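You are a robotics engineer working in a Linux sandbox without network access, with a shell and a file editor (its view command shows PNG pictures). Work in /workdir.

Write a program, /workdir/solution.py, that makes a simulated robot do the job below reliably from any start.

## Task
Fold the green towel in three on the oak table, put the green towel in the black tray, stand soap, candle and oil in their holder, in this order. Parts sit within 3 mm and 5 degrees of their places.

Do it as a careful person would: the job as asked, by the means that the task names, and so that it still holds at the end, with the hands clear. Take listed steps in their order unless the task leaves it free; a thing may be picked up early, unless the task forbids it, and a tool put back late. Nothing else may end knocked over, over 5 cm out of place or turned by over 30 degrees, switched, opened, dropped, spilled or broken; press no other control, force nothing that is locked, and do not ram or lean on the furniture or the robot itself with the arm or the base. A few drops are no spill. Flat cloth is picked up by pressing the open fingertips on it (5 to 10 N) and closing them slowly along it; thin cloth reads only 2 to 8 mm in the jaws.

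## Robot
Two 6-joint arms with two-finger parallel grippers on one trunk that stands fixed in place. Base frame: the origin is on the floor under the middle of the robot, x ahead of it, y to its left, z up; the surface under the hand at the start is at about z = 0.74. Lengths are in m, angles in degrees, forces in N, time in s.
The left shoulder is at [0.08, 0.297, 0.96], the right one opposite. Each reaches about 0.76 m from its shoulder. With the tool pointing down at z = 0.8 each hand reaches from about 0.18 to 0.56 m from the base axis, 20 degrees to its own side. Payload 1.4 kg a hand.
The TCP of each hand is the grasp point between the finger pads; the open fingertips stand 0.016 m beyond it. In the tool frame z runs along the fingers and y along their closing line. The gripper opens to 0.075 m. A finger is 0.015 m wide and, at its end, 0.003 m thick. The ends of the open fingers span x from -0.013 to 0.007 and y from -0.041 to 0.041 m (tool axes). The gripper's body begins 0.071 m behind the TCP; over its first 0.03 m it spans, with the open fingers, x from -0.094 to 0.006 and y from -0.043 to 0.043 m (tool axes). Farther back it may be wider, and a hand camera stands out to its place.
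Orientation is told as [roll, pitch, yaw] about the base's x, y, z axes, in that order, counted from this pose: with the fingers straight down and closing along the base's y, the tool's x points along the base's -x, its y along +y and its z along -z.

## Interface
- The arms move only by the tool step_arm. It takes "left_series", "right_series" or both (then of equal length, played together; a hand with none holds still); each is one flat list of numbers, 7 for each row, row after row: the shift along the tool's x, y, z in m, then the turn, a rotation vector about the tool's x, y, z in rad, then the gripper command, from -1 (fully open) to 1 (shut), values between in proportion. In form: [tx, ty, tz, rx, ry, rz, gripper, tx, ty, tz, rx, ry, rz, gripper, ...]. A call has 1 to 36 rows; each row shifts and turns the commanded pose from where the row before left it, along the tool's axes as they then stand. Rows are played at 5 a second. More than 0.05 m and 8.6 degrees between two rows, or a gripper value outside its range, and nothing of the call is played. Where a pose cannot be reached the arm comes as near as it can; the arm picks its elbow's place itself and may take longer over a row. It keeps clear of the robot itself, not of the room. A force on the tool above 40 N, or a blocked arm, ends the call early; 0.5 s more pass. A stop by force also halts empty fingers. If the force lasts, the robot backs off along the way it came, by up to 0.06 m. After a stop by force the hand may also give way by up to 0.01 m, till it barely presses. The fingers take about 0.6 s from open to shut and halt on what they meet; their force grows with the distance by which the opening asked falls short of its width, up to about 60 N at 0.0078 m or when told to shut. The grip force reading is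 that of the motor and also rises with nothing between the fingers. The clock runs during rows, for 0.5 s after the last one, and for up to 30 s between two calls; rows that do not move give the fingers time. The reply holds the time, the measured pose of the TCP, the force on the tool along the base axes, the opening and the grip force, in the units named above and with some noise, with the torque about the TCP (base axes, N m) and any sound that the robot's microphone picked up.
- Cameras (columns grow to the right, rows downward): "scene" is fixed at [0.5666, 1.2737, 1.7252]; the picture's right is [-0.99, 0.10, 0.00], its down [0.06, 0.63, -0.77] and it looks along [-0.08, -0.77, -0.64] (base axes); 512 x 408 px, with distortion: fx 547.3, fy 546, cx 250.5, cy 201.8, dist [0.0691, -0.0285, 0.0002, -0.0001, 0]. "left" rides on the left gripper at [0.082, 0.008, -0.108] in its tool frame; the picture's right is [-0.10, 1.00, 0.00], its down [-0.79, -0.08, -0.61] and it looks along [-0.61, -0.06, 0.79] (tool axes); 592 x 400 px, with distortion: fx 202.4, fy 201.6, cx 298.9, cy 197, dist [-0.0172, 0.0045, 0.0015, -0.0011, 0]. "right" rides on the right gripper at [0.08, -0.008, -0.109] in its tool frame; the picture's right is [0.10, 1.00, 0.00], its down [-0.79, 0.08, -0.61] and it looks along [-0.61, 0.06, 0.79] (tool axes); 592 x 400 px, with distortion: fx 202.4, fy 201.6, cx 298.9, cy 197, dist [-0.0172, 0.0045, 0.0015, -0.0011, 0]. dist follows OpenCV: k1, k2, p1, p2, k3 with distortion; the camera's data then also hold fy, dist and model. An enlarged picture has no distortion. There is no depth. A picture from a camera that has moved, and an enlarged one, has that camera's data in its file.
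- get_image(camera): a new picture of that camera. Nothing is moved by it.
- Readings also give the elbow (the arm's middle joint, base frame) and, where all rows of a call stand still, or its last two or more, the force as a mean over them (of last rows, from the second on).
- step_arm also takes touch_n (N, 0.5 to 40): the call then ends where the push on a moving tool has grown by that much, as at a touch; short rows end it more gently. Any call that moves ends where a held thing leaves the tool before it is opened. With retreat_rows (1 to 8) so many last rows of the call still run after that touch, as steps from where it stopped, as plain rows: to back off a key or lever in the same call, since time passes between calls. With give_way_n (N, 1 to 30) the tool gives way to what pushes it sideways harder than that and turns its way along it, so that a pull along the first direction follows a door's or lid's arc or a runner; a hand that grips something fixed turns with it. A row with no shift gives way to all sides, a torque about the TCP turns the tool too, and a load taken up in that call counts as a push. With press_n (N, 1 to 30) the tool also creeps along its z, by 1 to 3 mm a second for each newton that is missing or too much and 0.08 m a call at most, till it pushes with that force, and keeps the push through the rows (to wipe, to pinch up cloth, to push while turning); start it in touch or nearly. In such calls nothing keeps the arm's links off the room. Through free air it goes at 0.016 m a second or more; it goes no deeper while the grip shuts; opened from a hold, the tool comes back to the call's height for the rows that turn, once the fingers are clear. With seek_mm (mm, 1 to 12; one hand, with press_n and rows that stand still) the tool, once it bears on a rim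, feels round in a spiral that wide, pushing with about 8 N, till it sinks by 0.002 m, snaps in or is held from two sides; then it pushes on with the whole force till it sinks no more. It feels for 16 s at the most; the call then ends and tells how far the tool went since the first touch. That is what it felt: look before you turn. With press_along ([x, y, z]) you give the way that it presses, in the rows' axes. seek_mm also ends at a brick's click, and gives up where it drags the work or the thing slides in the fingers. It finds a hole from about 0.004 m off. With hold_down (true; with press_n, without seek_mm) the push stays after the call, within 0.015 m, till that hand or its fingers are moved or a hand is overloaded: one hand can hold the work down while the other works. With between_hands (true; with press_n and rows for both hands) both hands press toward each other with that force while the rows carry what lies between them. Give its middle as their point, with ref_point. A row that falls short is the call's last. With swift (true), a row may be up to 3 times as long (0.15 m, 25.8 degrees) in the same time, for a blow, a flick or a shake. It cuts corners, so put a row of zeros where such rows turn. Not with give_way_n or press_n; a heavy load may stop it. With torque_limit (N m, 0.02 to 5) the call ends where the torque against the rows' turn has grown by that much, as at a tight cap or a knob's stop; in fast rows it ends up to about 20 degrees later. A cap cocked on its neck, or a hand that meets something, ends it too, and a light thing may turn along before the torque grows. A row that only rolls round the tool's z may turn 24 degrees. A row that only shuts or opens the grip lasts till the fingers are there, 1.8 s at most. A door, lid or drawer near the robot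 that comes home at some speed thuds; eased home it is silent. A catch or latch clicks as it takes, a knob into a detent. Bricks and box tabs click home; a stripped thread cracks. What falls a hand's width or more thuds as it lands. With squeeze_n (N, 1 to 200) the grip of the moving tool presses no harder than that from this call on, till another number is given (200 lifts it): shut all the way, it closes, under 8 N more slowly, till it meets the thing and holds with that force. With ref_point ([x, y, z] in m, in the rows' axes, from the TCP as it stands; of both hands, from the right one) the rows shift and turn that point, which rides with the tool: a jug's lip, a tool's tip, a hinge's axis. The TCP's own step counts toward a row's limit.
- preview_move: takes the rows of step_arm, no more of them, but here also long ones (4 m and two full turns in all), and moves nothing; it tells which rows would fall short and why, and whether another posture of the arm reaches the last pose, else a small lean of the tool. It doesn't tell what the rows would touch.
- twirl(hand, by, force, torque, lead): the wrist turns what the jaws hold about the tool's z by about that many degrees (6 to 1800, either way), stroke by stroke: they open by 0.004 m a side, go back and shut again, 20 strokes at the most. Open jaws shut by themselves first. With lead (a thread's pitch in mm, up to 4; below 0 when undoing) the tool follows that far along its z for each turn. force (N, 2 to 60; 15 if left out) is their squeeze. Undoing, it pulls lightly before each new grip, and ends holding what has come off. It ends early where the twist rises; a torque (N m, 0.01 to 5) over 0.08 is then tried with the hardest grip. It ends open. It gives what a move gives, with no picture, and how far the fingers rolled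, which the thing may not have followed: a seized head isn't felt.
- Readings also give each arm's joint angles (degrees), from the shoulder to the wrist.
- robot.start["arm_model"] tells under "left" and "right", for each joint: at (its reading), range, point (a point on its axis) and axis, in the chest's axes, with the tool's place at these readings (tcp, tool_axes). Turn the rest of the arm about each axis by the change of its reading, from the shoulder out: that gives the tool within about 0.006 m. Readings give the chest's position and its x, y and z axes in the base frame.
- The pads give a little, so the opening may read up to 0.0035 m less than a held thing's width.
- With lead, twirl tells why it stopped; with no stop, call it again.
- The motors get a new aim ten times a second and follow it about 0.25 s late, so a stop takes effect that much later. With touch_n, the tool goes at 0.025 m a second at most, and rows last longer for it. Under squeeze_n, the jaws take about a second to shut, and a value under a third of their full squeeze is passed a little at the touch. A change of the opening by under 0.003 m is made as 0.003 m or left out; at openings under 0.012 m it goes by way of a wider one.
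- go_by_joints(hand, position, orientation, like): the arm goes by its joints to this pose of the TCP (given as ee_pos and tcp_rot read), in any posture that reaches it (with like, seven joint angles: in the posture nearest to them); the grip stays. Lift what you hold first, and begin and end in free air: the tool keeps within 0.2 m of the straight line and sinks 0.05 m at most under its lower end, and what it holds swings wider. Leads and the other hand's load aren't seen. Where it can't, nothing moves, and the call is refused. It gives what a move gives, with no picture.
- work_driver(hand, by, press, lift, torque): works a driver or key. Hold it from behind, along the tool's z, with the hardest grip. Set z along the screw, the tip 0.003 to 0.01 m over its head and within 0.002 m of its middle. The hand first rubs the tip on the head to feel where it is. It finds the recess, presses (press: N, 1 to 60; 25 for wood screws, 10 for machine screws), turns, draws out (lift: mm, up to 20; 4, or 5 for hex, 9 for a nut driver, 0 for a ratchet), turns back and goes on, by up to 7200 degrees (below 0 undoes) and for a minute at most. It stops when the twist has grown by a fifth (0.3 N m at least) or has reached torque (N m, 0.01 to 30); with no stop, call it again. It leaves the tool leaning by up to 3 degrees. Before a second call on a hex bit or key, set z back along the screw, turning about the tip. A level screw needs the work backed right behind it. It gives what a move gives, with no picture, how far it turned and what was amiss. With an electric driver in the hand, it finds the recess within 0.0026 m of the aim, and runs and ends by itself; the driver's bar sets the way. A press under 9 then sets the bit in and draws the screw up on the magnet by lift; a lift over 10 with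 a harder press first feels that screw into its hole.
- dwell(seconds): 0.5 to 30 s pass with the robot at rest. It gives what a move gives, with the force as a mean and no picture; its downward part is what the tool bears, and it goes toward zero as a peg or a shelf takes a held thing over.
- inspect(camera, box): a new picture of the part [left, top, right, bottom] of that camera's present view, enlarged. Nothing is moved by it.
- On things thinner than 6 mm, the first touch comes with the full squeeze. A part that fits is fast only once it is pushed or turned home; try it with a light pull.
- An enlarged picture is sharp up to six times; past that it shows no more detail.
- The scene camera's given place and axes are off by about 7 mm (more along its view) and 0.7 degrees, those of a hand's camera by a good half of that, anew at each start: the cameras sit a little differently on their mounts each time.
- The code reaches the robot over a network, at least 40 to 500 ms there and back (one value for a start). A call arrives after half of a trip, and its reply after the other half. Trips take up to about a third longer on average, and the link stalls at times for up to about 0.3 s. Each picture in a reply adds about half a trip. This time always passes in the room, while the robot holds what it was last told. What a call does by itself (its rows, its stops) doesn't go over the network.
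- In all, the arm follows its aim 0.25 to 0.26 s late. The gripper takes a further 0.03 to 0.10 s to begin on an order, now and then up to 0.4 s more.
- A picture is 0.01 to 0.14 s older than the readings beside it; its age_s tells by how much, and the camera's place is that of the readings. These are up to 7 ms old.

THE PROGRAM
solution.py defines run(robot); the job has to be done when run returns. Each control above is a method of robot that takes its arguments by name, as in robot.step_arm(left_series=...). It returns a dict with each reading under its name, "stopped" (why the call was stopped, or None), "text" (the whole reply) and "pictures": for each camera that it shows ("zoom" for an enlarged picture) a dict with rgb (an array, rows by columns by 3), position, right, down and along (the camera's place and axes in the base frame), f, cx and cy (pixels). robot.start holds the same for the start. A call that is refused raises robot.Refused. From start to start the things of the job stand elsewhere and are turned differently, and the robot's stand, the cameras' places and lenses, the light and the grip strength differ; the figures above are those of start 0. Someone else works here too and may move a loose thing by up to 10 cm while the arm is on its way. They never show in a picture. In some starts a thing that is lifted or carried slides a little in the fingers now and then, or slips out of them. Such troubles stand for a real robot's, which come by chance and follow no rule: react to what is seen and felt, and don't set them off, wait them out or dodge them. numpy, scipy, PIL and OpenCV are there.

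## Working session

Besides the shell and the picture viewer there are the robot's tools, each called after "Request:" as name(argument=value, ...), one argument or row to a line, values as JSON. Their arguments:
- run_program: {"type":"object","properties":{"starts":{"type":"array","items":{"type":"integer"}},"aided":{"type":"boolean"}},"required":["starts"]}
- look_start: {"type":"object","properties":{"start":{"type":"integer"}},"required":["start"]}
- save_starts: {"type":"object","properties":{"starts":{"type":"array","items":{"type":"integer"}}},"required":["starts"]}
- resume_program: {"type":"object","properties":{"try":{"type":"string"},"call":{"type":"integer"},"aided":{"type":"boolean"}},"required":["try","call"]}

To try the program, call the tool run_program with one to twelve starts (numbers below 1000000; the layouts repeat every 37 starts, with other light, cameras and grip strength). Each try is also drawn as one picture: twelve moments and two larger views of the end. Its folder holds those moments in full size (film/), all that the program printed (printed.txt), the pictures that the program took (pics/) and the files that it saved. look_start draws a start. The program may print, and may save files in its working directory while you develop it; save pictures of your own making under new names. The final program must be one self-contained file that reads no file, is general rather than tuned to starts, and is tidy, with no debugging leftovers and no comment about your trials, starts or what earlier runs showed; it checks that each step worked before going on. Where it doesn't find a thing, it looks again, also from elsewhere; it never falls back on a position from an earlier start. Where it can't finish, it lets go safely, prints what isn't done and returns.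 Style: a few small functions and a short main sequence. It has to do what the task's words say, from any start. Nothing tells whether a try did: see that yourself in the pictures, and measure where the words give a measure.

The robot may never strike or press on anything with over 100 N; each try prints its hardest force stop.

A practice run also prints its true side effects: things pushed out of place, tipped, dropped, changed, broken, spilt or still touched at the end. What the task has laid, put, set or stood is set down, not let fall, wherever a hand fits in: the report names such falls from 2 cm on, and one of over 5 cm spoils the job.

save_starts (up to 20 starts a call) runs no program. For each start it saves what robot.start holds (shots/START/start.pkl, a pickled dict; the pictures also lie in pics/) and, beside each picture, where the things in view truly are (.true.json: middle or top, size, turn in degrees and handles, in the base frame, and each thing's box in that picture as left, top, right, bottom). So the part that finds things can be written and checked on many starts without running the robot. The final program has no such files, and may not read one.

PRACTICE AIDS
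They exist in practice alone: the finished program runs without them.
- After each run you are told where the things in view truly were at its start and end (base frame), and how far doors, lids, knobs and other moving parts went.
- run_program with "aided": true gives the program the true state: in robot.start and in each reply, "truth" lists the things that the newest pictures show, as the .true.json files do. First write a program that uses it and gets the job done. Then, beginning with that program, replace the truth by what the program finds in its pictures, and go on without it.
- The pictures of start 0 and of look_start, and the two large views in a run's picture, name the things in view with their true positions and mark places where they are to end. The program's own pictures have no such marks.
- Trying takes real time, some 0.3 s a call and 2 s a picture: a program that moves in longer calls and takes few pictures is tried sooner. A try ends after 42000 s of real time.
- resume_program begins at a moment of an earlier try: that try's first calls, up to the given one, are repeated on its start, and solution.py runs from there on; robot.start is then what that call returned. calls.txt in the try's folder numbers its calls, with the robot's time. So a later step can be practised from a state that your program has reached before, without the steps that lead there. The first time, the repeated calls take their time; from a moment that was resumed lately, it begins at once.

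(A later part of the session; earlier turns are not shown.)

```bash
cd /workdir; cat dev/p1_arm.py; cat dev/p6_lane.py dev/p9_main.py; cat dev/x18.py dev/x15.py dev/x12.py; cat dev/build.sh
```

```text
# ---------------------------------------------------------------- cameras and arms

TIP, WIDEST = 0.016, 0.075
CAMERA_PLACE = np.array([0.081, 0.0, -0.109])
BODY = np.array([0.165, 0.42, 1.05])
ELBOW_ROOM = 0.012
USUAL_SAG = rad([0.3, 0.25, 0.6, 0.3])


class Camera:
    """Takes pictures and gives them their calibrated pose."""

    def __init__(self, robot, name, leeway):
        self.robot, self.name = robot, name
        self.leeway, self.errors = leeway, np.zeros(len(leeway))
        self.first = pose_of_picture(robot.start["pictures"][name])
        self.gains = white_balance(robot.start["pictures"][name])

    def look(self):
        return self.view_of(self.robot.get_image(camera=self.name)["pictures"][self.name])

    def zoom(self, view, points):
        """An enlarged picture of the part of the present view that holds some points."""
        pixels = np.clip(view.pixels(points), 0, view.size - 1)
        half = (view.size - 1) / 2 * np.clip((np.ptp(pixels, axis=0) / view.size).max(), 1 / 6, 1)
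        middle = np.clip((pixels.min(0) + pixels.max(0)) / 2, half, view.size - 1 - half)
        reply = self.robot.inspect(camera=self.name, box=[int(v) for v in np.r_[middle - half, middle + half]])
        return self.view_of(reply["pictures"]["zoom"], view)

    def view_of(self, picture, whole=None):
        view = View(picture, self.gains)
        view.source, view.lens = self, (whole or view).stated
        view.T = self.camera_pose(view)
        return view


class SceneCamera(Camera):
    def __init__(self, robot):
        super().__init__(robot, "scene", np.r_[0.007, 0.007, 0.012, rad([0.7, 0.7, 0.7, 1.5])])

    def camera_pose(self, view):
        return upright(0, self.errors[6]) @ self.first @ motion(self.errors) @ inverse(self.first) @ view.stated


def gravity_loads(q):
    """How hard gravity turns the four joints that carry the hand, each on a scale of about one."""
    pitch = q[1] + q[2] + q[3] + FOREARM_KINK - np.pi
    hand = -0.8 * np.sin(pitch) - 0.1 * np.cos(pitch)
    fore = np.sin(q[1] + q[2]) + 0.35 * hand
    return np.array([np.sin(q[1]) + 0.6 * fore, fore, hand, -np.sin(q[4]) * np.cos(pitch)])


def hand_parts(width):
    """The two fingers and the body of the gripper, as corners of convex shapes in the tool frame."""
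    finger = np.array([[x, width / 2 + y, z] for z, xs, thick in (
        (TIP, (-0.011, 0.005), 0.003), (-0.04, (-0.025, 0.011), 0.017), (-0.064, (-0.03, 0.011), 0.021))
        for x in xs for y in (0, thick)])
    return finger, finger * [1, -1, 1], np.array(list(product((-0.094, 0.01), (-0.043, 0.043), (-0.067, -0.1))))


CAMERA_BODY = np.array(list(product((0.064, 0.1), (-0.024, 0.024), (-0.095, -0.13))))


@lru_cache(None)
def hand_faces(width):
    return [ConvexHull(part).equations for part in hand_parts(width) + (CAMERA_BODY,)]


def clearance(T, width, points):
    """How far a hand with this opening keeps from some points."""
    local = apply(inverse(T), points)
    return min((local @ faces[:, :3].T + faces[:, 3]).max(1).min(initial=1.0) for faces in hand_faces(round(width, 3)))


def lowest_point(T):
    return apply(T, np.vstack(hand_parts(WIDEST) + (CAMERA_BODY,)))[:, 2].min()


class Arm(Camera):
    """An arm with its hand camera. Its errors are those of the joints, their sag, the camera and the shoulder."""

    def __init__(self, robot, name):
        super().__init__(robot, name, np.r_[rad([1.0] * 3 + [2.0] * 3), rad([0.3] * 4), [0.005] * 3, rad([0.4] * 3),
                                            [0.002] * 3, rad([0.4, 0.9, 0.3])])
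        self.side = 1 if name == "left" else -1
        self.shoulder = np.array([0.06, 0.3 * self.side, 0.96])
        self.opening, self.other = WIDEST, None
        self.take(robot.start)
        self.mount = inverse(self.read) @ self.first

    def take(self, reply):
        axes = Rotation.from_euler("xyz", reply[self.name + "_tcp_rot"], degrees=True).as_matrix() @ DOWN
        self.read = pose(reply[self.name + "_ee_pos"], axes)
        self.width = reply[self.name + "_grip_width"]

    def slip(self, q):
        return self.errors[:6] + np.r_[0, (USUAL_SAG + self.errors[6:10]) * gravity_loads(q), 0]

    def stand(self):
        return pose(self.shoulder) @ motion(self.errors[16:]) @ pose(-self.shoulder)

    def to_true(self, read):
        q = joints_for(self.shoulder, read)[0]
        return self.stand() @ pose_for(self.shoulder, q + self.slip(q))

    def to_read(self, T):
        q = joints_for(self.shoulder, inverse(self.stand()) @ T)[0]
        return pose_for(self.shoulder, q - self.slip(q))

    @property
    def T(self):
        return self.to_true(self.read)

    @property
    def tip(self):
        return apply(self.T, TIP * UP)

    def hand_pose(self, view):
        return self.to_true(view.lens @ inverse(self.mount))

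    def camera_pose(self, view):
        on_mount = pose(CAMERA_PLACE) @ motion(self.errors[10:16]) @ pose(-CAMERA_PLACE) @ self.mount
        return self.hand_pose(view) @ on_mount @ inverse(view.lens) @ view.stated

    def view_of(self, picture, whole=None):
        view = super().view_of(picture, whole)
        view.hand = self.hand_pose(view)
        view.hidden = np.any([view.cover(apply(view.hand, part), view.f[0] / 60) for part in hand_parts(self.width)], 0)
        return view

    def slack(self, T):
        return joints_for(self.shoulder, T, self.errors[:6])[1]

    def within_range(self, read):
        """A pose as read, leant outward about the fingertips or else bent, as far as the joints' ranges ask."""
        tip, axis = pose(apply(read, TIP * UP)), heading(self.bearing(read[:3, 3]) - np.pi / 2)
        leant = (tip @ pose(0, turn(lean * axis)) @ inverse(tip) @ read for lean in rad(np.arange(0, 15, 0.5)))
        bent = pose_for(self.shoulder, np.clip(joints_for(self.shoulder, read)[0], *JOINT_RANGE))
        return next((T for T in leant if joints_for(self.shoulder, T)[1] >= 0), bent)

    def bearing(self, point):
        return azimuth(point - self.shoulder)

    def balls(self, T):
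        """Balls (x, y, z, radius) that enclose the arm in a pose."""
        q = joints_for(self.shoulder, T)[0]
        out = heading(q[0])
        elbow = self.shoulder + (0.02 + UPPER_ARM * np.sin(q[1])) * out + UPPER_ARM * np.cos(q[1]) * UP
        wrist = elbow + FOREARM * (np.sin(q[1] + q[2]) * out + np.cos(q[1] + q[2]) * UP)
        links = np.vstack([np.linspace(self.shoulder, elbow, 5), np.linspace(elbow, wrist, 6)[1:]])
        hand = apply(T, [WRIST, [-0.044, 0, -0.1], [-0.005, 0, -0.045], [0, 0, 0], [0.03, 0, -0.12], CAMERA_PLACE])
        motor = hand[0] + 0.06 * np.cross(unit(hand[0] - wrist), heading(q[0] + np.pi / 2))
        return np.column_stack([np.vstack([links, motor, hand]), [0.045] * 12 + [0.062, 0.042, 0.025, 0.02, 0.02]])

    def reaches(self, T, slack=8):
        """Whether a pose lies well within the joints' ranges and keeps the hand off the robot's body."""
        if self.slack(T) < slack:
            return False
        hand = self.balls(T)[10:]
        beyond = np.maximum(np.abs(hand[:, :3]) - BODY, 0)
        return bool(np.all(np.linalg.norm(beyond, axis=1) > hand[:, 3]))

    def allows(self, T, slack=8):
        """Whether it reaches a pose clear of the other arm, as that stands now."""
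        return self.reaches(T, slack) and gap_between({self: T, self.other: self.other.T}) > ELBOW_ROOM

    def eased(self, T):
        """A pose, or else the nearest one farther out or farther to the arm's own side that it allows."""
        out, aside = heading(self.bearing(T[:3, 3])), np.array([0.0, self.side, 0.0])
        steps = sorted(product(np.arange(0, 0.11, 0.02), repeat=2), key=sum)
        return next((U for U in (shifted(T, a * out + b * aside) for a, b in steps) if self.allows(U, 2)), T)

    def leaning(self, point, yaw=None, least=0, slack=8):
        """The pose with the fingertips at a point, leaning out or in no more than it must; None out of reach."""
        toward = self.bearing(point)
        for tilt in rad(np.r_[least:125:2, -2:-40:-2]):
            T = pose(point, tool(toward if yaw is None else yaw, tilt, toward)) @ pose(-TIP * UP)
            if self.slack(T) >= slack:
                return T
        return None

    def raised(self, T, height):
        """A pose lifted till the whole hand is above a height, leaning outward where the reach asks for it."""
        axis, least = heading(self.bearing(T[:3, 3]) - np.pi / 2), min(self.slack(T), 6)
        leant = [pose(T[:3, 3], turn(lean * axis) @ T[:3, :3]) for lean in rad(range(0, 60, 3))]
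        lifted = (shifted(U, max(height - lowest_point(U), 0) * UP) for U in leant)
        return next((U for U in lifted if self.slack(U) >= least - 0.01), shifted(T, max(height - lowest_point(T), 0) * UP))

    def parked(self):
        return self.leaning(self.shoulder + 0.25 * heading(self.side * rad(100)) + 0.05 * UP, least=16)

    def arc(self, T, start=None, count=12):
        """Poses on the way to a pose on which all joints turn evenly."""
        a, b = (joints_for(self.shoulder, end)[0] for end in (self.T if start is None else start, T))
        return [pose_for(self.shoulder, q) for q in np.linspace(a, b, count + 1)[1:]]


def gap_between(poses):
    """How far the two arms keep from each other in the given poses."""
    a, b = (arm.balls(T) for arm, T in poses.items())
    return float((np.linalg.norm(a[:, None, :3] - b[:, :3], axis=-1) - a[:, None, 3] - b[:, 3]).min())


# ---------------------------------------------------------------- motion

def play(rows, **options):
    """Play rows of (pose as read, opening) for one arm or both; returns why it stopped early, or None."""
    last = {arm: arm.read for arm in rows}
    for first in range(0, len(next(iter(rows.values()))), 36):
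        series = {arm: [] for arm in rows}
        for arm in rows:
            for T, arm.opening in rows[arm][first:first + 36]:
                series[arm] += [*apply(inverse(last[arm]), T[:3, 3]), *turn_between(last[arm], T),
                                np.clip(1 - 2 * arm.opening / WIDEST, -1, 1)]
                last[arm] = T
        try:
            reply = arm.robot.step_arm(**{a.name + "_series": [float(v) for v in series[a]] for a in rows}, **options)
        except arm.robot.Refused as refusal:
            raise Failed(f"a move was refused: {refusal}")
        for arm in rows:
            arm.take(reply)
        if reply["stopped"]:
            return reply["stopped"]
    return None


def rows_along(paths, step, rest):
    """Rows that take arms in step through lists of true poses, and then let them rest."""
    stations = {arm: [arm.read] + [arm.to_read(T) for T in path] for arm, path in paths.items()}
    lengths = np.max([[max(norm(b[:3, 3] - a[:3, 3]) / step, norm(turn_between(a, b)) / min(0.13, 5 * step), 1e-6)
                       for a, b in zip(poses, poses[1:])] for poses in stations.values()], axis=0)
    marks = np.r_[0, np.cumsum(lengths)]
    places = np.interp(np.linspace(0, marks[-1], int(marks[-1]) + 2)[1:], marks, np.arange(len(marks)))
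    rows, last = {arm: [] for arm in paths}, {arm: arm.read for arm in paths}
    for place in np.r_[places, [places[-1]] * rest]:
        i = min(int(place), len(lengths) - 1)
        now = {arm: arm.within_range(blend(poses[i], poses[i + 1], place - i)) for arm, poses in stations.items()}
        parts = 1 + int(max(max(norm((T - last[arm])[:3, 3]) / 0.049, norm(turn_between(T, last[arm])) / 0.148) for arm, T in now.items()))
        for arm, T in now.items():
            rows[arm] += [(blend(last[arm], T, (part + 1) / parts), arm.opening) for part in range(parts)]
        last = now
    return rows


def move(paths, step=0.04, rest=0):
    """Take one arm, or both in step, through lists of true poses, by rows no longer than step."""
    for _ in range(2):
        stopped = play(rows_along(paths, step, rest))
        if stopped:
            raise Failed("a move was stopped: " + stopped)
        paths = {arm: path[-1:] for arm, path in paths.items()}
        short = max(norm((arm.T - path[0])[:3, 3]) for arm, path in paths.items())
        if not 0.03 < short < 0.09:
            break
        log('OFF', round(short, 3)) #D
    if short > 0.03:
        raise Failed("a hand did not get where it was sent")


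def settle(arm, T, within=0.001):
    """Go straight to a nearby pose, and make up for what the soft joints fall short by."""
    for _ in range(4):
        move({arm: [T]}, step=0.02, rest=1)
        if norm(arm.T[:3, 3] - T[:3, 3]) < within:
            return


def set_jaws(arms, opening, rows=4, **options):
    return play({arm: [(arm.read, value) for value in np.linspace(min(arm.width, WIDEST), opening, rows + 1)[1:]]
                 for arm in arms}, **options)


def press(arms, force, openings):
    """Let hands sink straight down till they bear on something with a force, while the jaws take some openings."""
    rows = {arm: [(arm.read @ pose([0.0006 * (i % 2 == 0), 0, 0]), value) for i, value in enumerate(openings)] for arm in arms}
    return play(rows, press_n=force, press_along=[float(v) for v in -unit(sum(arm.T[2, :3] for arm in arms))])


# ---------------------------------------------------------------- where to fold

def patch(lane, near, far, right=-WIDTH / 2, left=WIDTH / 2):
    """Pose and size of a rectangle in a lane."""
    return lane @ pose([(near + far) / 2, (left + right) / 2, 0]), (far - near, left - right)


def side_lean(arm, frame):
    """How far a hand leans to its own side when both hold an edge: the more, the farther it has to reach across."""
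    return rad(np.interp(arm.side * apply(inverse(frame), arm.shoulder)[1], (0.34, 0.54), (8, 32)))


def in_the_way(cell, lane, points):
    return outside(*patch(lane, -0.15, 0.34, -0.5, WIDTH / 2 + 0.09 + 0.15 * side_lean(cell.left, lane)), points) < 0


def lane_cost(cell, lane):
    """How poorly a lane suits: for want of room or reach, or for the items that stand in it."""
    place, size = patch(lane, -0.04, 0.28)
    corners = apply(place, rectangle(size))
    rim = -outside(cell.table.T, TABLE_SIZE, corners).max()
    if rim < 0.02 or corners[:, 0].min() < 0.255:
        return np.inf
    room = [outside(place, size, thing.skin).min() for thing in (cell.tray, cell.holder)]
    reach = max(norm((apply(lane, [0.15, arm.side * 0.125, 0]) - arm.shoulder)[:2]) for arm in cell.arms)
    items, yaw = in_the_way(cell, lane, [cell.things[name].middle for name in ITEMS]).sum(), azimuth(lane[:3, 0])
    wants = [0.06 - rim, 0.29 - corners[:, 0].min(), 0.04 - room[0], 0.06 - room[1], reach - 0.48, reach - 0.57]
    return (np.maximum(wants, 0) / 0.02) ** 2 @ [1.5, 0.7, 2, 1.5, 0.2, 3] + 0.5 * items + 4 * abs(yaw) + 12 * yaw ** 2


def choose_lane(cell):
    """Where to fold: the middle of the near side of the folded towel, with x pointing away from the robot."""
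    lanes = [upright([x, y, TABLE], rad(yaw)) for x, y, yaw in product(
        np.arange(0.28, 0.46, 0.01), np.arange(-0.33, 0.25, 0.01), range(-25, 26, 5))]
    return min(lanes, key=lambda lane: lane_cost(cell, lane))


# ---------------------------------------------------------------- the job

def clear_lane(cell, again):
    """Choose where to fold, and set the items that stand there aside."""
    if again:
        find_loose_items(cell, True)
    plan = find_towel(cell)
    cell.lane, cell.heap = choose_lane(cell), plan.grid[::6, ::6][plan.mask[::6, ::6]] + 0.04 * UP
    log('LANE', cell.lane[:2, 3], round(np.degrees(azimuth(cell.lane[:3, 0])))) #D
    for item in sorted((cell.things[name] for name in ITEMS), key=lambda item: -item.middle[1]):
        if in_the_way(cell, cell.lane, item.middle):
            set_aside(cell, item, True)
    cell.heap = cell.heap[:0]


def do_towel(cell, again):
    try:
        T = fold_towel(cell)
        cell.extra['pack'] = T; save_state(cell, 'pack') #D
        lay_in_tray(cell, lift_folded(cell, T))
        if not lies_in_tray(cell):
            raise Failed("the towel does not lie folded in the tray")
    except Failed:
        put_down(cell)
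        raise


def do_item(name):
    def step(cell, again):
        find_loose_items(cell, again)
        stand_in_holder(cell, cell.things[name])
    return step


def persist(cell, step, tries):
    """Try a step till it works; between the tries the hands are opened and taken away."""
    for attempt in range(tries):
        try:
            return step(cell, attempt > 0)
        except Failed as trouble:
            log('FAILED', trouble, [x.name for x in traceback.extract_tb(trouble.__traceback__)][1:]); corners(cell, 'fail', [0.45, 0, 0.8], 0.5) #D
            set_jaws(cell.arms, WIDEST, squeeze_n=200)
    raise Failed("it failed too often")
def experiment(robot):
    cell = quick_cell(robot); cell.lane = choose_lane(cell)
    def go():
        T = fold_towel(cell)
        cell.extra['pack'] = T; save_state(cell, 'pack')
        lay_in_tray(cell, lift_folded(cell, T))
        log('DONE', lies_in_tray(cell))
    attempt(go)
def experiment(robot):
    cell = load_state(robot, 'pack')
    lay_in_tray(cell, lift_folded(cell, cell.extra['pack']) + np.pi)
    lies_in_tray(cell)
def experiment(robot):
    cell = quick_cell(robot)
    persist(cell, clear_lane, 3); save_state(cell, 'clear')
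    attempt(persist, cell, do_towel, 2)
    park(*cell.arms)
#!/bin/bash
cd /workdir; cat dev/p[0-9]_*.py dev/dbg.py dev/$1.py > solution.py; python -m py_compile solution.py
python /workdir/dev/undef.py
```

```bash
cd /workdir; cat dev/dbg.py; cat dev/p4_cell.py
```

```text
# ---- development harness (not part of the final program)
import sys, time, pickle, traceback, os
np.set_printoptions(precision=3, suppress=True, linewidth=220)
NAMES={'table':'oak table','tray':'black tray','holder':'stone holder','soap':'guest soap','candle':'votive candle','oil':'bath oil','towel':'green towel'}
class Spy:
    def __init__(s, robot):
        s.r, s.start, s.Refused, s.n, s.truth, s.t0 = robot, robot.start, robot.Refused, 0, {}, time.time()
        s.note(robot.start)
    def note(s, r):
        for t in r.get('truth', []) or []: s.truth[t['name']] = t
    def __getattr__(s, name):
        def call(**kw):
            t = time.time(); r = getattr(s.r, name)(**kw); s.n += 1; s.note(r)
            if 'time' in r and 'left_ee_pos' in r:
                arms = [a for a in ('left', 'right') if a + '_series' in kw]
                extra = [l for l in r['text'].split('\n') if 'short' in l or not l.startswith(('left', 'right', 'chest', 'time', 'stopped'))]
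                print('  #%d t=%.0f/%.0f' % (s.n, r['time'], time.time() - s.t0), *['%s%d %s w%.1f F%s' % (a[0].upper(), len(kw[a + '_series']) // 7, np.array(r[a + '_ee_pos']), 1000 * r[a + '_grip_width'], np.round(r[a + '_ft_force']).astype(int)) for a in arms],
                      {k: v for k, v in kw.items() if 'series' not in k} or '', (r['stopped'] or '')[:110], extra or '', [r[a + '_joint angles'] for a in arms] if 'force on' in (r['stopped'] or '') or 'blocked' in (r['stopped'] or '') or 'short by' in r['text'] else '')
            return r
        return call
def log(*a): print(*a)
def save_state(cell, tag):
    d = dict(n=cell.robot.n, read=[a.read[:3, 3] for a in cell.arms], first=cell.scene.first, errors=[c.errors for c in (cell.left, cell.right, cell.scene)], things={k: t.T for k, t in cell.things.items()},
             opening=[a.opening for a in cell.arms], start=cell.robot.start, extra=getattr(cell, 'extra', {}), lane=cell.lane, seated={i.name: T for i, T in cell.seated.items()})
    pickle.dump(d, open('state_%s.pkl' % tag, 'wb')); pickle.dump(d, open('state_%s.%d.pkl' % (tag, cell.robot.n), 'wb')); print('STATE', tag, 'call', cell.robot.n)
def load_state(robot, tag):
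    """Find the saved state that belongs to this resumed moment."""
    import glob
    now = robot.start
    for f in sorted(glob.glob('/workdir/runs/*/state_%s.*pkl' % tag), reverse=True):
        d = pickle.load(open(f, 'rb'))
        if 'read' not in d or max(norm(p - now[a + '_ee_pos']) for p, a in zip(d['read'], ('left', 'right'))) > 0.004: continue
        print('loaded', f)
        robot.start = d['start']; cell = Cell(robot); robot.n = d['n']
        for c, e in zip((cell.left, cell.right, cell.scene), d['errors']): c.errors = e
        for k, T in d['things'].items(): cell.things[k].T = T
        for a, o in zip(cell.arms, d['opening']): a.take(now); a.opening = o
        cell.extra, cell.lane, cell.seated = d['extra'], d.get('lane'), {cell.things[n]: T for n, T in d.get('seated', {}).items()}
        return cell
def truth(cell, name):
    return cell.robot.truth.get(NAMES[name])
def mine(cell, p):
    """True points in the calibrated frame."""
    return apply(upright(0, cell.scene.errors[6]), p) + getattr(cell, 'extra', {}).get('gauge', 0)
def report_things(cell):
    cell.extra['gauge'] = 0
    cell.extra['gauge'] = at(np.mean([cell.things[n].T[:3, 3] - mine(cell, truth(cell, n)['centre']) for n in ('soap', 'candle')], 0), 0)
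    for n, t in cell.things.items():
        k = truth(cell, n) or (cell.robot.truth.get('guest tray') if n == 'tray' else None)
        if k and t.T is not None:
            print('   ', n, ((t.T[:2, 3] - mine(cell, k.get('centre', k.get('top')))[:2]) * 1000).round(1),
                  round(wrap(np.degrees(azimuth(t.T[:3, 0]) - cell.scene.errors[6]) - k['yaw'] - (90 if n in ('table', 'tray') else 0), 360 if n == 'holder' else 180), 1))
def img8(v): return np.ascontiguousarray((np.clip(v.rgb if hasattr(v, 'rgb') else v, 0, 1) * 255).astype(np.uint8))
SHOT = [0]
def shot(im, tag):
    SHOT[0] += 1; cv2.imwrite('dbg_%02d_%s.png' % (SHOT[0], tag), (im if getattr(im, 'dtype', 0) == np.uint8 else img8(im))[..., ::-1])
def run(robot):
    sys.stdout = open('log.txt', 'w', buffering=1)
    try: experiment(Spy(robot))
    except Exception: traceback.print_exc(file=sys.stdout); print('EXC', file=sys.stderr)
def corners(cell, tag=None, c=None, size=0.36):
    v = cell.scene.look()
    t = truth(cell, 'towel')
    k = mine(cell, np.array(t['own_corners'])) if t else np.zeros((0, 3))
    if tag:
        m = np.array(c)
        z = cell.scene.zoom(v, [m + d for d in ring(size, 0, count=8) * 0.8] + [m + [0, 0, 0.1]]); im = img8(z)
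        for i, p in enumerate(z.pixels(k)): cv2.putText(im, str(i), tuple(np.clip(p, -999, 999).astype(int)), 0, 0.5, (255, 0, 0), 1)
        shot(im, tag)
    return k
def handshot(arm, tag):
    shot(img8(arm.look())[:300, 100:490].copy(), tag)
def show_plan(cell, plan, tag, marks=()):
    """Top view: robot at the bottom, its left on the left."""
    im = np.zeros((*plan.grid.shape[:2], 3), np.uint8)
    for v in plan.views:
        px = v.pixels(plan.grid); ok = v.shows(px, 1) & (sample(hidden_by_arms(cell, v), px) < 0.5); im[ok] = img8(sample(v.rgb, px))[ok]
    cv2.drawContours(im, cv2.findContours(plan.mask.astype(np.uint8), cv2.RETR_LIST, cv2.CHAIN_APPROX_NONE)[0], -1, (0, 0, 255), 1)
    px = lambda p: tuple(int(round(a)) for a in plan.cell_of(p))
    for tip in plan.tips: cv2.line(im, px(tip.point), px(tip.point + 0.03 * tip.inward), (0, 255, 255), 1)
    for p in marks: cv2.circle(im, px(p), 7, (255, 255, 255), 1)
    t = truth(cell, 'towel')
    if t:
        for i, p in enumerate(mine(cell, np.array(t['own_corners']))): cv2.circle(im, px(p), 2, (255, 0, 0) if p[2] < 0.76 else (255, 0, 255), -1)
    shot(np.ascontiguousarray(im.transpose(1, 0, 2)[::-1, ::-1]), tag)
def true_pose(cell, thing):
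    k = truth(cell, thing.name)
    if k and 'gauge' in cell.extra: return upright(mine(cell, k.get('centre', k.get('top'))), rad(k.get('yaw', 0)) + cell.scene.errors[6])
def true_error(cell, thing):
    T = true_pose(cell, thing)
    if T is not None: return np.r_[1000 * (thing.middle - T[:3, 3]), wrap(np.degrees(azimuth(thing.T[:3, 0]) - azimuth(T[:3, 0])), 180) * (thing.name in ('soap', 'holder'))].round(1)
def true_in_holder(cell, item):
    H, T = true_pose(cell, cell.holder), true_pose(cell, item)
    if T is not None:
        R = inverse(H) @ T; return item.name, (1000 * (R[:2, 3] - SEATS[item.name])).round(1), round(T[2, 3] - item.size[2] / 2 - TABLE, 4), round(wrap(np.degrees(azimuth(R[:3, 0])), 180), 1)
def show_fit(view, things, tag):
    im = img8(view); im[view.hidden] //= 2
    for t in things:
        loops = [t.outline(view)] + (RIMS if t.name == 'holder' else [])
        for l in loops: cv2.polylines(im, [(np.clip(view.pixels(apply(t.T, l)), -1e4, 1e4) * 16).round().astype(np.int32)], True, (0, 255, 255), 1, cv2.LINE_AA, 4)
    shot(im, tag)
def in_tray(cell):
    t = truth(cell, 'towel')
    if not t: return ''
    F = true_pose(cell, cell.tray); F = F if F is not None else cell.tray.T @ upright(0, np.pi / 2)
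    return (1000 * apply(inverse(F), mine(cell, t['centre']))[:2]).round()
def attempt(f, *a):
    try: return f(*a) or True
    except Failed as e: print('FAILED', f.__name__, e, [x.name for x in traceback.extract_tb(e.__traceback__)][1:])
def grips(cell):
    if 'truth' not in cell.robot.start: return ''
    k = corners(cell); out = []
    for a in filter(holds_cloth, cell.arms):
        d = np.linalg.norm(k - a.tip, axis=1); out.append('%s:c%d@%d' % (a.name[0], d.argmin(), 1000 * d.min()))
    return ' '.join(out)
def pack_truth(cell):
    t = truth(cell, 'towel')
    if not t: return ''
    k = mine(cell, np.array(t['own_corners'])); lo = k[np.argsort(k[:, 2])[:2]]; e = lo[0] - lo[1]; F = upright(at(lo.mean(0), TABLE), azimuth(e))
    k = apply(inverse(F), k[np.argsort(k[:, 2])]); k[:, 1] = abs(k[:, 1])
    return (1000 * k).round().astype(int).tolist(), t['lies_open'], t['top_z']
def dump(cell, tag, view, thing):
    with open('views.pkl', 'ab') as f:
        pickle.dump(dict(tag=tag, name=thing.name, rgb=(np.clip(view.rgb, 0, 1) * 255).astype(np.uint8), T=view.T, f=view.f, c=view.c, hidden=np.packbits(view.hidden), hand=view.hand, things={k: t.T for k, t in cell.things.items()}, true=true_pose(cell, thing), raw=truth(cell, thing.name)), f)
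def in_lane(cell):
    if 'truth' not in cell.robot.start: return ''
    k = apply(inverse(cell.lane), corners(cell)); k = k[np.argsort(k[:, 2])]
    k = np.vstack([p[np.argsort(-p[:, 1])] for p in (k[:2], k[2:])])
    return (1000 * k).round().astype(int).tolist()
def start_number(robot):
    p = np.array(robot.start['pictures']['scene']['position'])
    return min(range(37), key=lambda n: norm(p - pickle.load(open('/workdir/shots/%d/start.pkl' % n, 'rb'))['pictures']['scene']['position']))
def quick_cell(robot):
    """A cell with the calibration of an earlier run of the same start."""
    import glob
    cell = Cell(robot); cell.extra = {}; print('START', start_number(robot))
    for f in sorted(glob.glob('/workdir/runs/*/state_cal.pkl'), reverse=True):
        d = pickle.load(open(f, 'rb'))
        if np.allclose(d['first'], cell.scene.first) and len(d['errors'][0]) == len(cell.left.errors):
            for c, e in zip((cell.left, cell.right, cell.scene), d['errors']): c.errors = e
            for k, T in d['things'].items(): cell.things[k].T = T
            cell.extra = d['extra']; break
    else:
        get_bearings(cell)
        if 'truth' in robot.start: report_things(cell)
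    save_state(cell, 'cal')
    return cell
def hang_shot(cell, holder, tag):
    arm = holder.other; ims = []
    for place in ([0.3, 0.28 * arm.side, holder.tip[2] - 0.17], [0.58, 0.25 * arm.side, holder.tip[2] - 0.17]):
        place = np.array(place); toward = azimuth(holder.tip - place)
        T = max((pose(place, tool(toward + rad(d), rad(t))) for d in (0, 10, -10, 20, -20) for t in (105, 95)), key=lambda T: min(arm.slack(T), 3))
        try: move({arm: arm.arc(T)}, rest=1)
        except Failed: pass
        ims.append(img8(arm.look())[:290, 170:430][::-1, ::-1])
    shot(np.ascontiguousarray(np.hstack(ims)), tag)
    log('CORNERS', tag, (1000 * (corners(cell) - holder.tip)).round().astype(int).tolist())
def tauten(cell, n=10):
    L, R = cell.arms; pulls = []; d = unit(at(L.tip - R.tip, 0)); out = []
    for i in range(n):
        r = cell.robot.step_arm(left_series=[*(L.read[:3, :3].T @ d * 0.004), 0, 0, 0, 1] + [0, 0, 0, 0, 0, 0, 1], right_series=[*(R.read[:3, :3].T @ d * -0.004), 0, 0, 0, 1] + [0, 0, 0, 0, 0, 0, 1])
        L.take(r); R.take(r); pulls.append((np.array(r['right_ft_force']) - r['left_ft_force']) @ d / 2)
        out.append('%.3f:%.1f' % (norm(L.tip - R.tip), pulls[-1]))
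        if pulls[-1] > min(pulls) + 3.5: break
    print('tauten', *out)
    return norm(L.tip - R.tip)
def corner_error(cell, p):
    t = truth(cell, 'towel')
    if not t: return ''
    k = mine(cell, np.array(t['own_corners'])); return (1000 * (p - k[np.linalg.norm(k - p, axis=1).argmin()])).round().astype(int)


# ---------------------------------------------------------------- the work place

CLEAR = TABLE + 0.13


class Cell:
    """The robot and what it knows of the things on the table."""

    def __init__(self, robot):
        self.robot = robot
        self.left, self.right = self.arms = Arm(robot, "left"), Arm(robot, "right")
        self.left.other, self.right.other = self.right, self.left
        self.scene = SceneCamera(robot)
        self.things, self.lane, self.heap, self.seated = new_things(), None, np.zeros((0, 3)), {}
        self.table, self.tray, self.holder = (self.things[name] for name in ("table", "tray", "holder"))

    def obstacles(self, *left_out):
        return np.vstack([thing.skin for thing in self.things.values() if thing not in left_out + (self.table,)])


def way_to(arm, T):
    """Poses that lead up from the table, across above all things, and down to a pose."""
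    start = arm.raised(arm.T, CLEAR)
    return [start] + [arm.eased(arm.raised(station, CLEAR)) for station in arm.arc(arm.raised(T, CLEAR), start)] + [T]


def travel(goals, rest=0):
    move({arm: way_to(arm, T) for arm, T in goals.items()}, step=0.045, rest=rest)


def park(*arms):
    goals = {arm: arm.parked() for arm in arms if norm(arm.T[:3, 3] - arm.parked()[:3, 3]) > 0.03}
    if goals:
        travel(goals)


def look_down(arm, point, height=0.32):
    """Take a hand over a point of the table, or as near to that as it can, and look at the point."""
    toward = arm.bearing(point)
    for back, aside, lower in sorted(product(np.arange(-0.1, 0.4, 0.03), np.arange(0, 0.2, 0.03), (0, 0.04, 0.08, 0.12)), key=norm):
        place = at(point, TABLE + height - lower) - back * heading(toward) + [0, aside * arm.side, 0]
        T = looking_at(at(point, TABLE), place, toward)
        if arm.allows(T):
            travel({arm: T}, rest=1)
            return arm.look()
    raise Failed(f"the {arm.name} hand cannot look at the towel")


def surroundings(thing, border):
    return (thing.points[:, None] + ring(border, 0, count=8)).reshape(-1, 3)


def spot(cell, thing, view):
    return (spot_item if thing.name in ITEMS else spot_flat)(thing, view, cell.table)


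def scene_views(cell, view):
    """The scene camera's view and enlarged parts of it that cover the table, each with the whole view."""
    yield view, view
    for y, x in product((0.4, 0.05, -0.35), (-0.17, 0.17)):
        yield cell.scene.zoom(view, apply(cell.table.T, rectangle((0.42, 0.46), 0.03, (x, y)))), view


def hand_views(cell):
    """Views of the table from the hands' cameras, one arm at a time; the other has to be parked."""
    for arm in cell.arms:
        for y, x in product((0.3, 0.0, -0.3), (-0.15, 0.15)):
            target = apply(cell.table.T, [x, y * arm.side, 0])
            place = np.clip(at(target, 1.0) * [1, arm.side, 1], [0.3, -0.1, 0], [0.45, 0.5, 2]) * [1, arm.side, 1]
            T = looking_at(target, place, arm.bearing(place))
            if roomy(arm, T, cell.table):
                travel({arm: T}, rest=1)
                yield (arm.look(),) * 2
        park(arm)


def find(cell, thing, views):
    """Look for a thing in one view after another; returns a close view of it."""
    for part, whole in views:
        if spot(cell, thing, part):
            close = whole.source.zoom(whole, surroundings(thing, 0.04))
            if sharpen(thing, close) > 0.5:
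                return close
    raise Failed(f"the {thing.name} is not to be seen")


def survey(cell, names=("tray", "holder") + ITEMS):
    """Find the table and the named things, with the arms out of the way; returns the views that show them."""
    park(*cell.arms)
    views = [cell.scene.look()]
    cell.table.T = best_rectangle(views[0], cell.table, views[0].mask("wood") * 0.5, rad(np.arange(-60, 61, 2)), 0.012)[1]
    refine(cell.table, views[0], (0.03, 0.015, 0.008))
    for name in names:
        views.append(find(cell, cell.things[name], chain(scene_views(cell, views[0]), hand_views(cell))))
        if views[-1].source is not cell.scene:
            park(*cell.arms)
    return views


def get_bearings(cell):
    """Find all things, and calibrate the arms and cameras on them while none of them moves."""
    marks = [cell.things[name] for name in ("tray", "holder", "soap", "candle")]
    for _ in range(3):
        views = survey(cell)
        for arm in cell.arms:
            for T in tour_poses(arm, cell.things):
                travel({arm: T}, rest=1)
                views.append(arm.look())
            park(arm)
        misfit = calibrate(views, cell.things)
        before = [mark.middle for mark in marks]
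        survey(cell)
        log("misfit", misfit, [round(1000 * norm(mark.middle - place)) for mark, place in zip(marks, before)])
        if misfit < 0.7 and all(norm(mark.middle - place) < 0.012 for mark, place in zip(marks, before)):
            return
        for camera in (*cell.arms, cell.scene):
            camera.errors = 0 * camera.errors
    raise Failed("the cameras could not be calibrated")
```

```bash
cd /workdir; for d in runs/035_*; do echo == $d; grep -E '^(NEAR|FAR|FIRST|PACK|TRAY|FAILED)' $d/log.txt | cut -c1-190; done; tail -8 runs/035_start29/log.txt | cut -c1-400
```

```text
== runs/035_start10
NEAR 0.287 0.294 [[-26, 138, 3], [2, -148, 3], [157, 145, 3], [154, -146, 3]]
FAR 0.289 [-0.146  0.148 -0.146  0.15 ] [[285, 133, 5], [267, -160, 3], [-10, 147, 17], [-27, -144, 20]]
FIRST 0.29 [0.153 0.003] [[102, 147, 5], [179, -136, 3], [15, 148, 47], [28, -145, 50]]
FIRST 0.294 [ 0.188 -0.003] [[190, 147, 4], [188, -149, 3], [34, 150, 48], [38, -146, 51]]
PACK [0.3   0.174] 0.97 ([[148, 0, 3], [-148, 0, 4], [-150, 138, 8], [147, 141, 10]], 0.35, 0.78)
TRAY [0.243 0.212] 0.66 0.016 ([[56, 0, 8], [-56, 0, 9], [-28, 94, 44], [-150, 70, 75]], 0.21, 0.823) [  8. -85.]
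== runs/035_start12
NEAR 0.228 0.282 [[26, 146, 3], [3, -139, 3], [102, 140, 3], [149, -149, 3]]
FAR 0.288 [-0.148  0.144 -0.154  0.14 ] [[194, 147, 8], [206, -149, 3], [-39, 151, 14], [-39, -141, 15]]
FIRST 0.286 [ 0.207 -0.005] [[201, 144, 8], [207, -151, 3], [5, 151, 78], [-14, -146, 85]]
PACK [0.3   0.188] 0.96 ([[147, 0, 3], [-147, 0, 3], [-153, 118, 14], [141, 111, 17]], 0.39, 0.763)
TRAY [0.334 0.192] 0.88 -0.009 ([[123, 0, 8], [-123, 0, 8], [-212, 54, 8], [79, 101, 20]], 0.39, 0.774) [2. 1.]
== runs/035_start15
NEAR 0.282 0.29 [[-20, 128, 3], [6, -151, 3], [131, 149, 3], [132, -148, 3]]
FAR 0.292 [-0.146  0.148 -0.144  0.15 ] [[229, 111, 5], [178, -180, 4], [-33, 134, 14], [-37, -143, 15]]
FIRST 0.0 [0.165 0.   ] [[125, 47, 5], [52, -27, 3], [-17, 164, 53], [-25, -171, 125]]
FIRST 0.0 [0.165 0.   ] [[115, 61, 5], [32, -30, 3], [16, 174, 53], [-18, -156, 113]]
FIRST 0.0 [0.165 0.   ] [[110, 67, 5], [34, -25, 3], [18, 172, 57], [-16, -157, 112]]
FAILED go the towel's end does not lie down flat ['go', 'fold_towel', 'lay_first_layer']
== runs/035_start16
NEAR 0.288 0.296 [[144, 135, 3], [-33, -142, 3], [-25, 146, 8], [154, -155, 3]]
FAR 0.288 [-0.146  0.146 -0.148  0.15 ] [[260, 161, 6], [271, -133, 3], [-25, 146, 20], [-36, -145, 15]]
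FIRST 0.292 [ 0.188 -0.002] [[187, 147, 3], [185, -150, 3], [36, 148, 51], [33, -147, 55]]
PACK [0.3   0.178] 0.94 ([[148, 0, 3], [-148, 0, 3], [-153, 140, 9], [144, 141, 10]], 0.36, 0.787)
TRAY [0.345 0.189] 0.85 0.005 ([[149, 0, 13], [-149, 0, 16], [173, 95, 26], [-122, 141, 28]], 0.37, 0.768) [ 5. -8.]
== runs/035_start19
NEAR 0.285 0.3 [[5, 152, 3], [-29, -134, 3], [125, 149, 3], [144, -145, 3]]
FAR 0.29 [-0.146  0.148 -0.148  0.148] [[230, 187, 8], [266, -106, 3], [-56, 137, 13], [-35, -143, 16]]
FIRST 0.287 [0.159 0.003] [[166, 148, 3], [144, -145, 3], [34, 153, 59], [4, -139, 41]]
PACK [0.302 0.179] 0.93 ([[144, 0, 3], [-144, 0, 3], [-152, 145, 9], [146, 137, 10]], 0.35, 0.789)
TRAY [0.338 0.194] 0.86 0.007 ([[56, 0, 14], [-56, 0, 17], [119, 288, 18], [-16, 290, 24]], 0.37, 0.771) [10. -6.]
== runs/035_start24
NEAR 0.294 0.296 [[136, 152, 3], [-31, -141, 3], [-25, 151, 6], [133, -144, 3]]
FAR 0.29 [-0.148  0.15  -0.15   0.148] [[270, 157, 5], [279, -138, 3], [-24, 147, 17], [-31, -144, 19]]
FIRST 0.294 [0.151 0.012] [[113, 158, 3], [171, -132, 3], [8, 150, 49], [21, -144, 46]]
PACK [0.299 0.178] 0.95 ([[147, 0, 3], [-147, 0, 3], [-151, 136, 8], [146, 144, 9]], 0.35, 0.776)
TRAY [0.336 0.194] 0.85 0.001 ([[50, 0, 15], [-50, 0, 17], [141, 278, 22], [-10, 295, 28]], 0.37, 0.769) [ 5. -5.]
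== runs/035_start26
NEAR 0.29 0.298 [[4, 150, 3], [-15, -138, 3], [117, 153, 3], [117, -143, 3]]
FAR 0.294 [-0.148  0.15  -0.152  0.146] [[237, 160, 6], [248, -136, 3], [-41, 142, 15], [-26, -143, 17]]
FIRST 0.293 [0.162 0.006] [[152, 153, 3], [172, -139, 3], [27, 157, 67], [21, -138, 48]]
PACK [0.311 0.178] 0.92 ([[145, 0, 3], [-145, 0, 3], [-161, 119, 8], [136, 142, 10]], 0.35, 0.77)
TRAY [0.34  0.186] 0.89 -0.002 ([[148, 0, 8], [-148, 0, 15], [171, 78, 18], [-118, 141, 29]], 0.37, 0.769) [-2. -2.]
== runs/035_start28
NEAR 0.28 0.294 [[28, 141, 3], [-25, -139, 3], [114, 145, 3], [117, -152, 3]]
FAR 0.292 [-0.148  0.146 -0.15   0.146] [[199, 210, 8], [265, -80, 3], [-27, 148, 15], [-28, -146, 14]]
FIRST 0.292 [0.189 0.004] [[186, 151, 7], [189, -143, 3], [39, 153, 52], [35, -143, 47]]
PACK [0.299 0.179] 0.95 ([[146, 0, 3], [-146, 0, 7], [-154, 144, 9], [144, 141, 9]], 0.36, 0.776)
TRAY [0.331 0.199] 0.87 -0.005 ([[53, 0, 8], [-53, 0, 14], [-104, 294, 16], [37, 293, 26]], 0.38, 0.768) [-1. -3.]
== runs/035_start29
FAILED go a hand did not get where it was sent ['go', 'fold_towel', 'spread_out', 'take_short_edge', 'pinch_tip', 'move']
== runs/035_start3
NEAR 0.29 0.29 [[-22, 152, 3], [-24, -139, 3], [254, 112, 3], [143, -120, 3]]
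FAR 0.289 [-0.148  0.146 -0.146  0.148] [[292, 114, 9], [256, -179, 3], [-20, 147, 19], [-28, -140, 18]]
FIRST 0.292 [ 0.189 -0.007] [[192, 143, 3], [185, -153, 5], [41, 146, 57], [32, -149, 52]]
PACK [0.298 0.185] 0.95 ([[149, 0, 3], [-149, 0, 5], [151, 131, 8], [-147, 143, 9]], 0.36, 0.783)
TRAY [0.335 0.184] 0.88 -0.005 ([[148, 0, 10], [-148, 0, 15], [-116, 145, 19], [166, 91, 19]], 0.37, 0.772) [ 2. -4.]
== runs/035_start30
NEAR 0.292 0.3 [[-9, 140, 3], [-13, -145, 3], [114, 142, 3], [116, -152, 3]]
FAR 0.292 [-0.148  0.148 -0.152  0.142] [[225, 183, 9], [253, -111, 5], [-38, 140, 19], [-32, -141, 15]]
FIRST 0.292 [ 0.183 -0.003] [[178, 145, 3], [185, -149, 3], [41, 146, 60], [39, -146, 59]]
PACK [0.306 0.174] 0.96 ([[148, 0, 3], [-148, 0, 3], [-153, 137, 8], [143, 146, 9]], 0.34, 0.777)
TRAY [0.332 0.194] 0.85 0.005 ([[58, 0, 9], [-58, 0, 18], [-138, 274, 21], [6, 290, 24]], 0.36, 0.773) [  5. -12.]
== runs/035_start36
NEAR 0.286 0.288 [[36, 143, 3], [16, -146, 3], [111, 130, 3], [141, -168, 3]]
FAR 0.295 [-0.15   0.15  -0.136  0.152] [[191, 139, 4], [171, -157, 6], [4, 144, 15], [-55, -144, 24]]
FIRST 0.295 [ 0.208 -0.005] [[216, 145, 4], [205, -150, 6], [14, 150, 91], [-10, -147, 107]]
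PACK [0.3 0.2] 0.93 ([[147, 0, 3], [-147, 0, 5], [146, 104, 15], [-151, 72, 15]], 0.4, 0.765)
TRAY [0.343 0.191] 0.87 -0.003 ([[170, 0, 9], [-170, 0, 10], [101, 78, 17], [-115, 62, 19]], 0.4, 0.771) [-6.  3.]
S 417 l:c1@34 r:c2@19
  #45 t=89/341 L20 [0.562 0.222 0.798] w3.9 F[-8 -2  1] R20 [ 0.664 -0.179  0.828] w3.7 F[-11   1   0]    
FLAP 0.262
  #47 t=92/362 R7 [ 0.668 -0.183  0.828] w54.6 F[3 0 0]    
  #48 t=93/371 R2 [ 0.668 -0.181  0.899] w54.6 F[10  2  0]    
  #49 t=96/391 R12 [0.331 0.078 0.965] w54.6 F[-3 -2 -2]    
  #53 t=98/409 R20 [0.344 0.087 0.946] w45.6 F[6 3 4]   ['right hand out of reach, approached as far as the arm can: row 5 (row 5: the arm would meet the other arm; short by 0.005 m and 6.0 degrees)', 'the right forearm leant on something, up to 5 N'] [[55.1, 45.1, 0.0, 48.9, 71.1, 86.9, -27.1]]
FAILED go a hand did not get where it was sent ['go', 'fold_towel', 'spread_out', 'take_short_edge', 'pinch_tip', 'move']
```

```bash
cd /workdir; for d in runs/035_*; do echo == $d; grep -E '^(HANG|PEG|P [lr]|S )' $d/log.txt | tail -n +2 | cut -c1-110; done
```

```text
== runs/035_start10
P l 0 4.2 t 0 w -30 l:c1@33 r:c2@33
S 435 l:c1@32 r:c2@24
P r 0 3.8 t 12 w 45 l:c1@38 r:c0@33
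S 235 l:c1@32 r:c0@34
S 259 l:c1@29 r:c0@30
HANG [[163, 143, 60], [143, -140, 53], [149, 134, 475], [126, -145, 474]]
PEG [4.6, 6.1] 0.244 tilt [24, 8] l:c1@37 r:c0@23
HANG [[304, 136, 29], [325, -156, 43], [314, 152, 450], [303, -140, 464]]
PEG [3.8, 3.4] 0.246 tilt [17, 8] l:c1@111 r:c0@121
HANG [[184, 143, 77], [194, -142, 31], [222, 150, 217], [233, -140, 213]]
HANG [[201, 156, 35], [204, -141, 31], [220, 155, 217], [228, -139, 211]]
== runs/035_start12
P l 0 3.9 t 0 w -45 l:c1@36 r:c2@29
S 428 l:c1@32 r:c2@28
P r 0 3.9 t 0 w 45 l:c1@33 r:c0@29
S 247 l:c1@31 r:c0@29
S 267 l:c1@31 r:c0@24
HANG [[153, 154, 52], [139, -135, 53], [139, 150, 474], [132, -143, 476]]
PEG [7.5, 6.6] 0.233 tilt [8, 8] l:c1@42 r:c0@36
HANG [[343, 156, 65], [314, -140, 59], [308, 148, 446], [306, -142, 442]]
PEG [3.6, 4.2] 0.244 tilt [11, 8] l:c1@65 r:c0@66
HANG [[201, 147, 6], [204, -150, 3], [204, 152, 244], [195, -143, 249]]
== runs/035_start15
P l 0 4.6 t 16 w -60 l:c1@26 r:c2@38
S 409 l:c1@24 r:c2@37
P r 0 3.9 t 0 w 45 l:c1@31 r:c0@27
S 260 l:c1@25 r:c0@27
S 273 l:c1@29 r:c0@27
HANG [[165, 156, 67], [111, -135, 54], [124, 124, 472], [127, -150, 476]]
PEG [3.9, 6.9] 0.24 tilt [9, 8] l:c1@42 r:c0@30
HANG [[292, 126, 41], [328, -167, 61], [295, 134, 428], [309, -141, 437]]
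PEG [3.9, 4.6] 0.244 tilt [8, 8] l:c1@80 r:c0@52
HANG [[226, 32, 81], [187, -24, 92], [218, 174, 222], [198, -172, 286]]
HANG [[230, 60, 79], [185, -24, 92], [247, 170, 224], [200, -160, 272]]
HANG [[235, 61, 75], [183, -25, 89], [246, 174, 219], [197, -158, 268]]
== runs/035_start16
P l 0 5.5 t 24 w -60 l:c1@23 r:c2@15
S 483 l:c1@21 r:c2@15
P r 0 5.5 t 0 w 45 l:c1@31 r:c0@27
S 230 l:c1@23 r:c0@27
S 267 l:c1@21 r:c0@22
HANG [[172, 135, 53], [153, -156, 65], [132, 134, 476], [134, -140, 484]]
PEG [4.3, 5.1] 0.246 tilt [8, 8] l:c1@31 r:c0@31
HANG [[330, 156, 35], [315, -136, 30], [308, 141, 437], [302, -142, 450]]
PEG [5.1, 4.7] 0.248 tilt [11, 8] l:c1@112 r:c0@130
HANG [[230, 143, 34], [200, -151, 41], [226, 149, 214], [219, -146, 222]]
== runs/035_start19
P l 0 5.0 t 0 w -45 l:c1@36 r:c2@27
S 419 l:c1@33 r:c2@25
P r 0 5.0 t 4 w 45 l:c1@37 r:c0@29
S 240 l:c1@33 r:c0@29
S 259 l:c1@34 r:c0@25
HANG [[135, 147, 51], [103, -139, 56], [132, 151, 475], [134, -140, 477]]
PEG [4.3, 5.0] 0.25 tilt [8, 8] l:c1@25 r:c0@30
HANG [[317, 178, 48], [331, -110, 22], [292, 139, 430], [307, -139, 443]]
PEG [3.7, 4.7] 0.246 tilt [8, 8] l:c1@111 r:c0@124
HANG [[191, 145, 38], [168, -137, 80], [212, 156, 224], [208, -136, 217]]
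== runs/035_start24
P l 0 3.7 t 0 w -45 l:c1@36 r:c2@21
S 441 l:c1@32 r:c2@27
P r 0 4.6 t 4 w 45 l:c1@34 r:c0@29
S 241 l:c1@33 r:c0@30
S 262 l:c1@31 r:c0@25
HANG [[121, 139, 52], [136, -151, 58], [138, 152, 473], [132, -142, 482]]
PEG [3.9, 5.6] 0.246 tilt [8, 8] l:c1@35 r:c0@29
HANG [[319, 159, 30], [344, -133, 26], [310, 149, 448], [302, -142, 447]]
PEG [3.9, 4.6] 0.248 tilt [8, 8] l:c1@114 r:c0@131
HANG [[203, 142, 74], [252, -142, 39], [227, 146, 215], [234, -146, 218]]
== runs/035_start26
P l 0 4.2 t 0 w -45 l:c1@37 r:c2@33
S 428 l:c1@33 r:c2@29
P r 0 5.3 t 12 w 45 l:c1@39 r:c0@32
S 230 l:c1@35 r:c0@32
S 252 l:c1@34 r:c0@28
HANG [[132, 153, 55], [129, -140, 53], [136, 149, 477], [123, -141, 476]]
PEG [4.3, 4.1] 0.248 tilt [8, 8] l:c1@30 r:c0@22
HANG [[308, 160, 45], [338, -135, 43], [304, 149, 434], [306, -133, 452]]
PEG [3.7, 3.8] 0.248 tilt [8, 8] l:c1@103 r:c0@99
HANG [[199, 149, 38], [229, -145, 38], [207, 160, 234], [219, -136, 217]]
== runs/035_start28
P l 0 3.9 t 4 w -45 l:c1@34 r:c2@30
S 433 l:c1@33 r:c2@28
P r 0 4.9 t 12 w 45 l:c1@34 r:c0@35
S 231 l:c1@32 r:c0@35
S 251 l:c1@35 r:c0@33
HANG [[137, 145, 49], [125, -150, 50], [145, 144, 473], [125, -142, 473]]
PEG [6.2, 3.9] 0.244 tilt [8, 8] l:c1@26 r:c0@32
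HANG [[351, 206, 72], [337, -87, 22], [310, 145, 432], [304, -140, 440]]
PEG [4.7, 3.9] 0.246 tilt [15, 8] l:c1@62 r:c0@123
HANG [[228, 148, 34], [220, -148, 32], [231, 151, 213], [224, -143, 213]]
== runs/035_start29
P l 0 4.0 t 0 w -45 l:c1@39 r:c2@17
S 417 l:c1@34 r:c2@19
== runs/035_start3
P l 0 6.9 t 0 w -45 l:c0@40 r:c2@34
S 533 l:c0@38 r:c2@33
P r 0 4.1 t 0 w 45 l:c0@37 r:c1@27
S 218 l:c0@36 r:c1@27
S 254 l:c0@32 r:c1@24
HANG [[249, 107, 101], [152, -121, 52], [135, 152, 485], [132, -131, 471]]
PEG [4.6, 4.1] 0.24 tilt [14, 8] l:c0@40 r:c1@30
HANG [[361, 130, 36], [307, -157, 41], [311, 148, 449], [314, -138, 446]]
PEG [3.7, 3.9] 0.244 tilt [9, 8] l:c0@136 r:c1@114
HANG [[217, 149, 32], [213, -148, 34], [257, 143, 230], [212, -144, 215]]
== runs/035_start30
P l 0 5.6 t 0 w -30 l:c1@28 r:c2@24
S 488 l:c1@28 r:c2@62
P r 0 5.3 t 8 w 45 l:c1@36 r:c0@31
S 243 l:c1@26 r:c0@32
S 268 l:c1@27 r:c0@26
HANG [[128, 132, 55], [150, -155, 55], [136, 140, 475], [128, -143, 478]]
PEG [7.4, 5.6] 0.25 tilt [16, 8] l:c1@34 r:c0@25
HANG [[303, 166, 61], [354, -124, 46], [303, 139, 440], [307, -138, 453]]
PEG [5.0, 5.3] 0.244 tilt [17, 8] l:c1@101 r:c0@114
HANG [[214, 147, 39], [216, -149, 35], [210, 152, 224], [222, -141, 216]]
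== runs/035_start36
P l 0 5.3 t 12 w -60 l:c1@27 r:c2@40
S 426 l:c1@27 r:c2@37
P r 0 3.9 t 0 w 45 l:c1@30 r:c0@22
S 254 l:c1@27 r:c0@22
S 268 l:c1@28 r:c0@23
HANG [[133, 139, 51], [152, -153, 55], [141, 142, 476], [133, -146, 477]]
PEG [5.6, 7.0] 0.238 tilt [12, 8] l:c1@32 r:c0@31
HANG [[325, 149, 63], [310, -145, 64], [309, 121, 416], [300, -140, 451]]
PEG [6.4, 7.3] 0.238 tilt [8, 8] l:c1@32 r:c0@53
HANG [[243, 142, 27], [240, -152, 37], [216, 145, 251], [202, -149, 270]]
```

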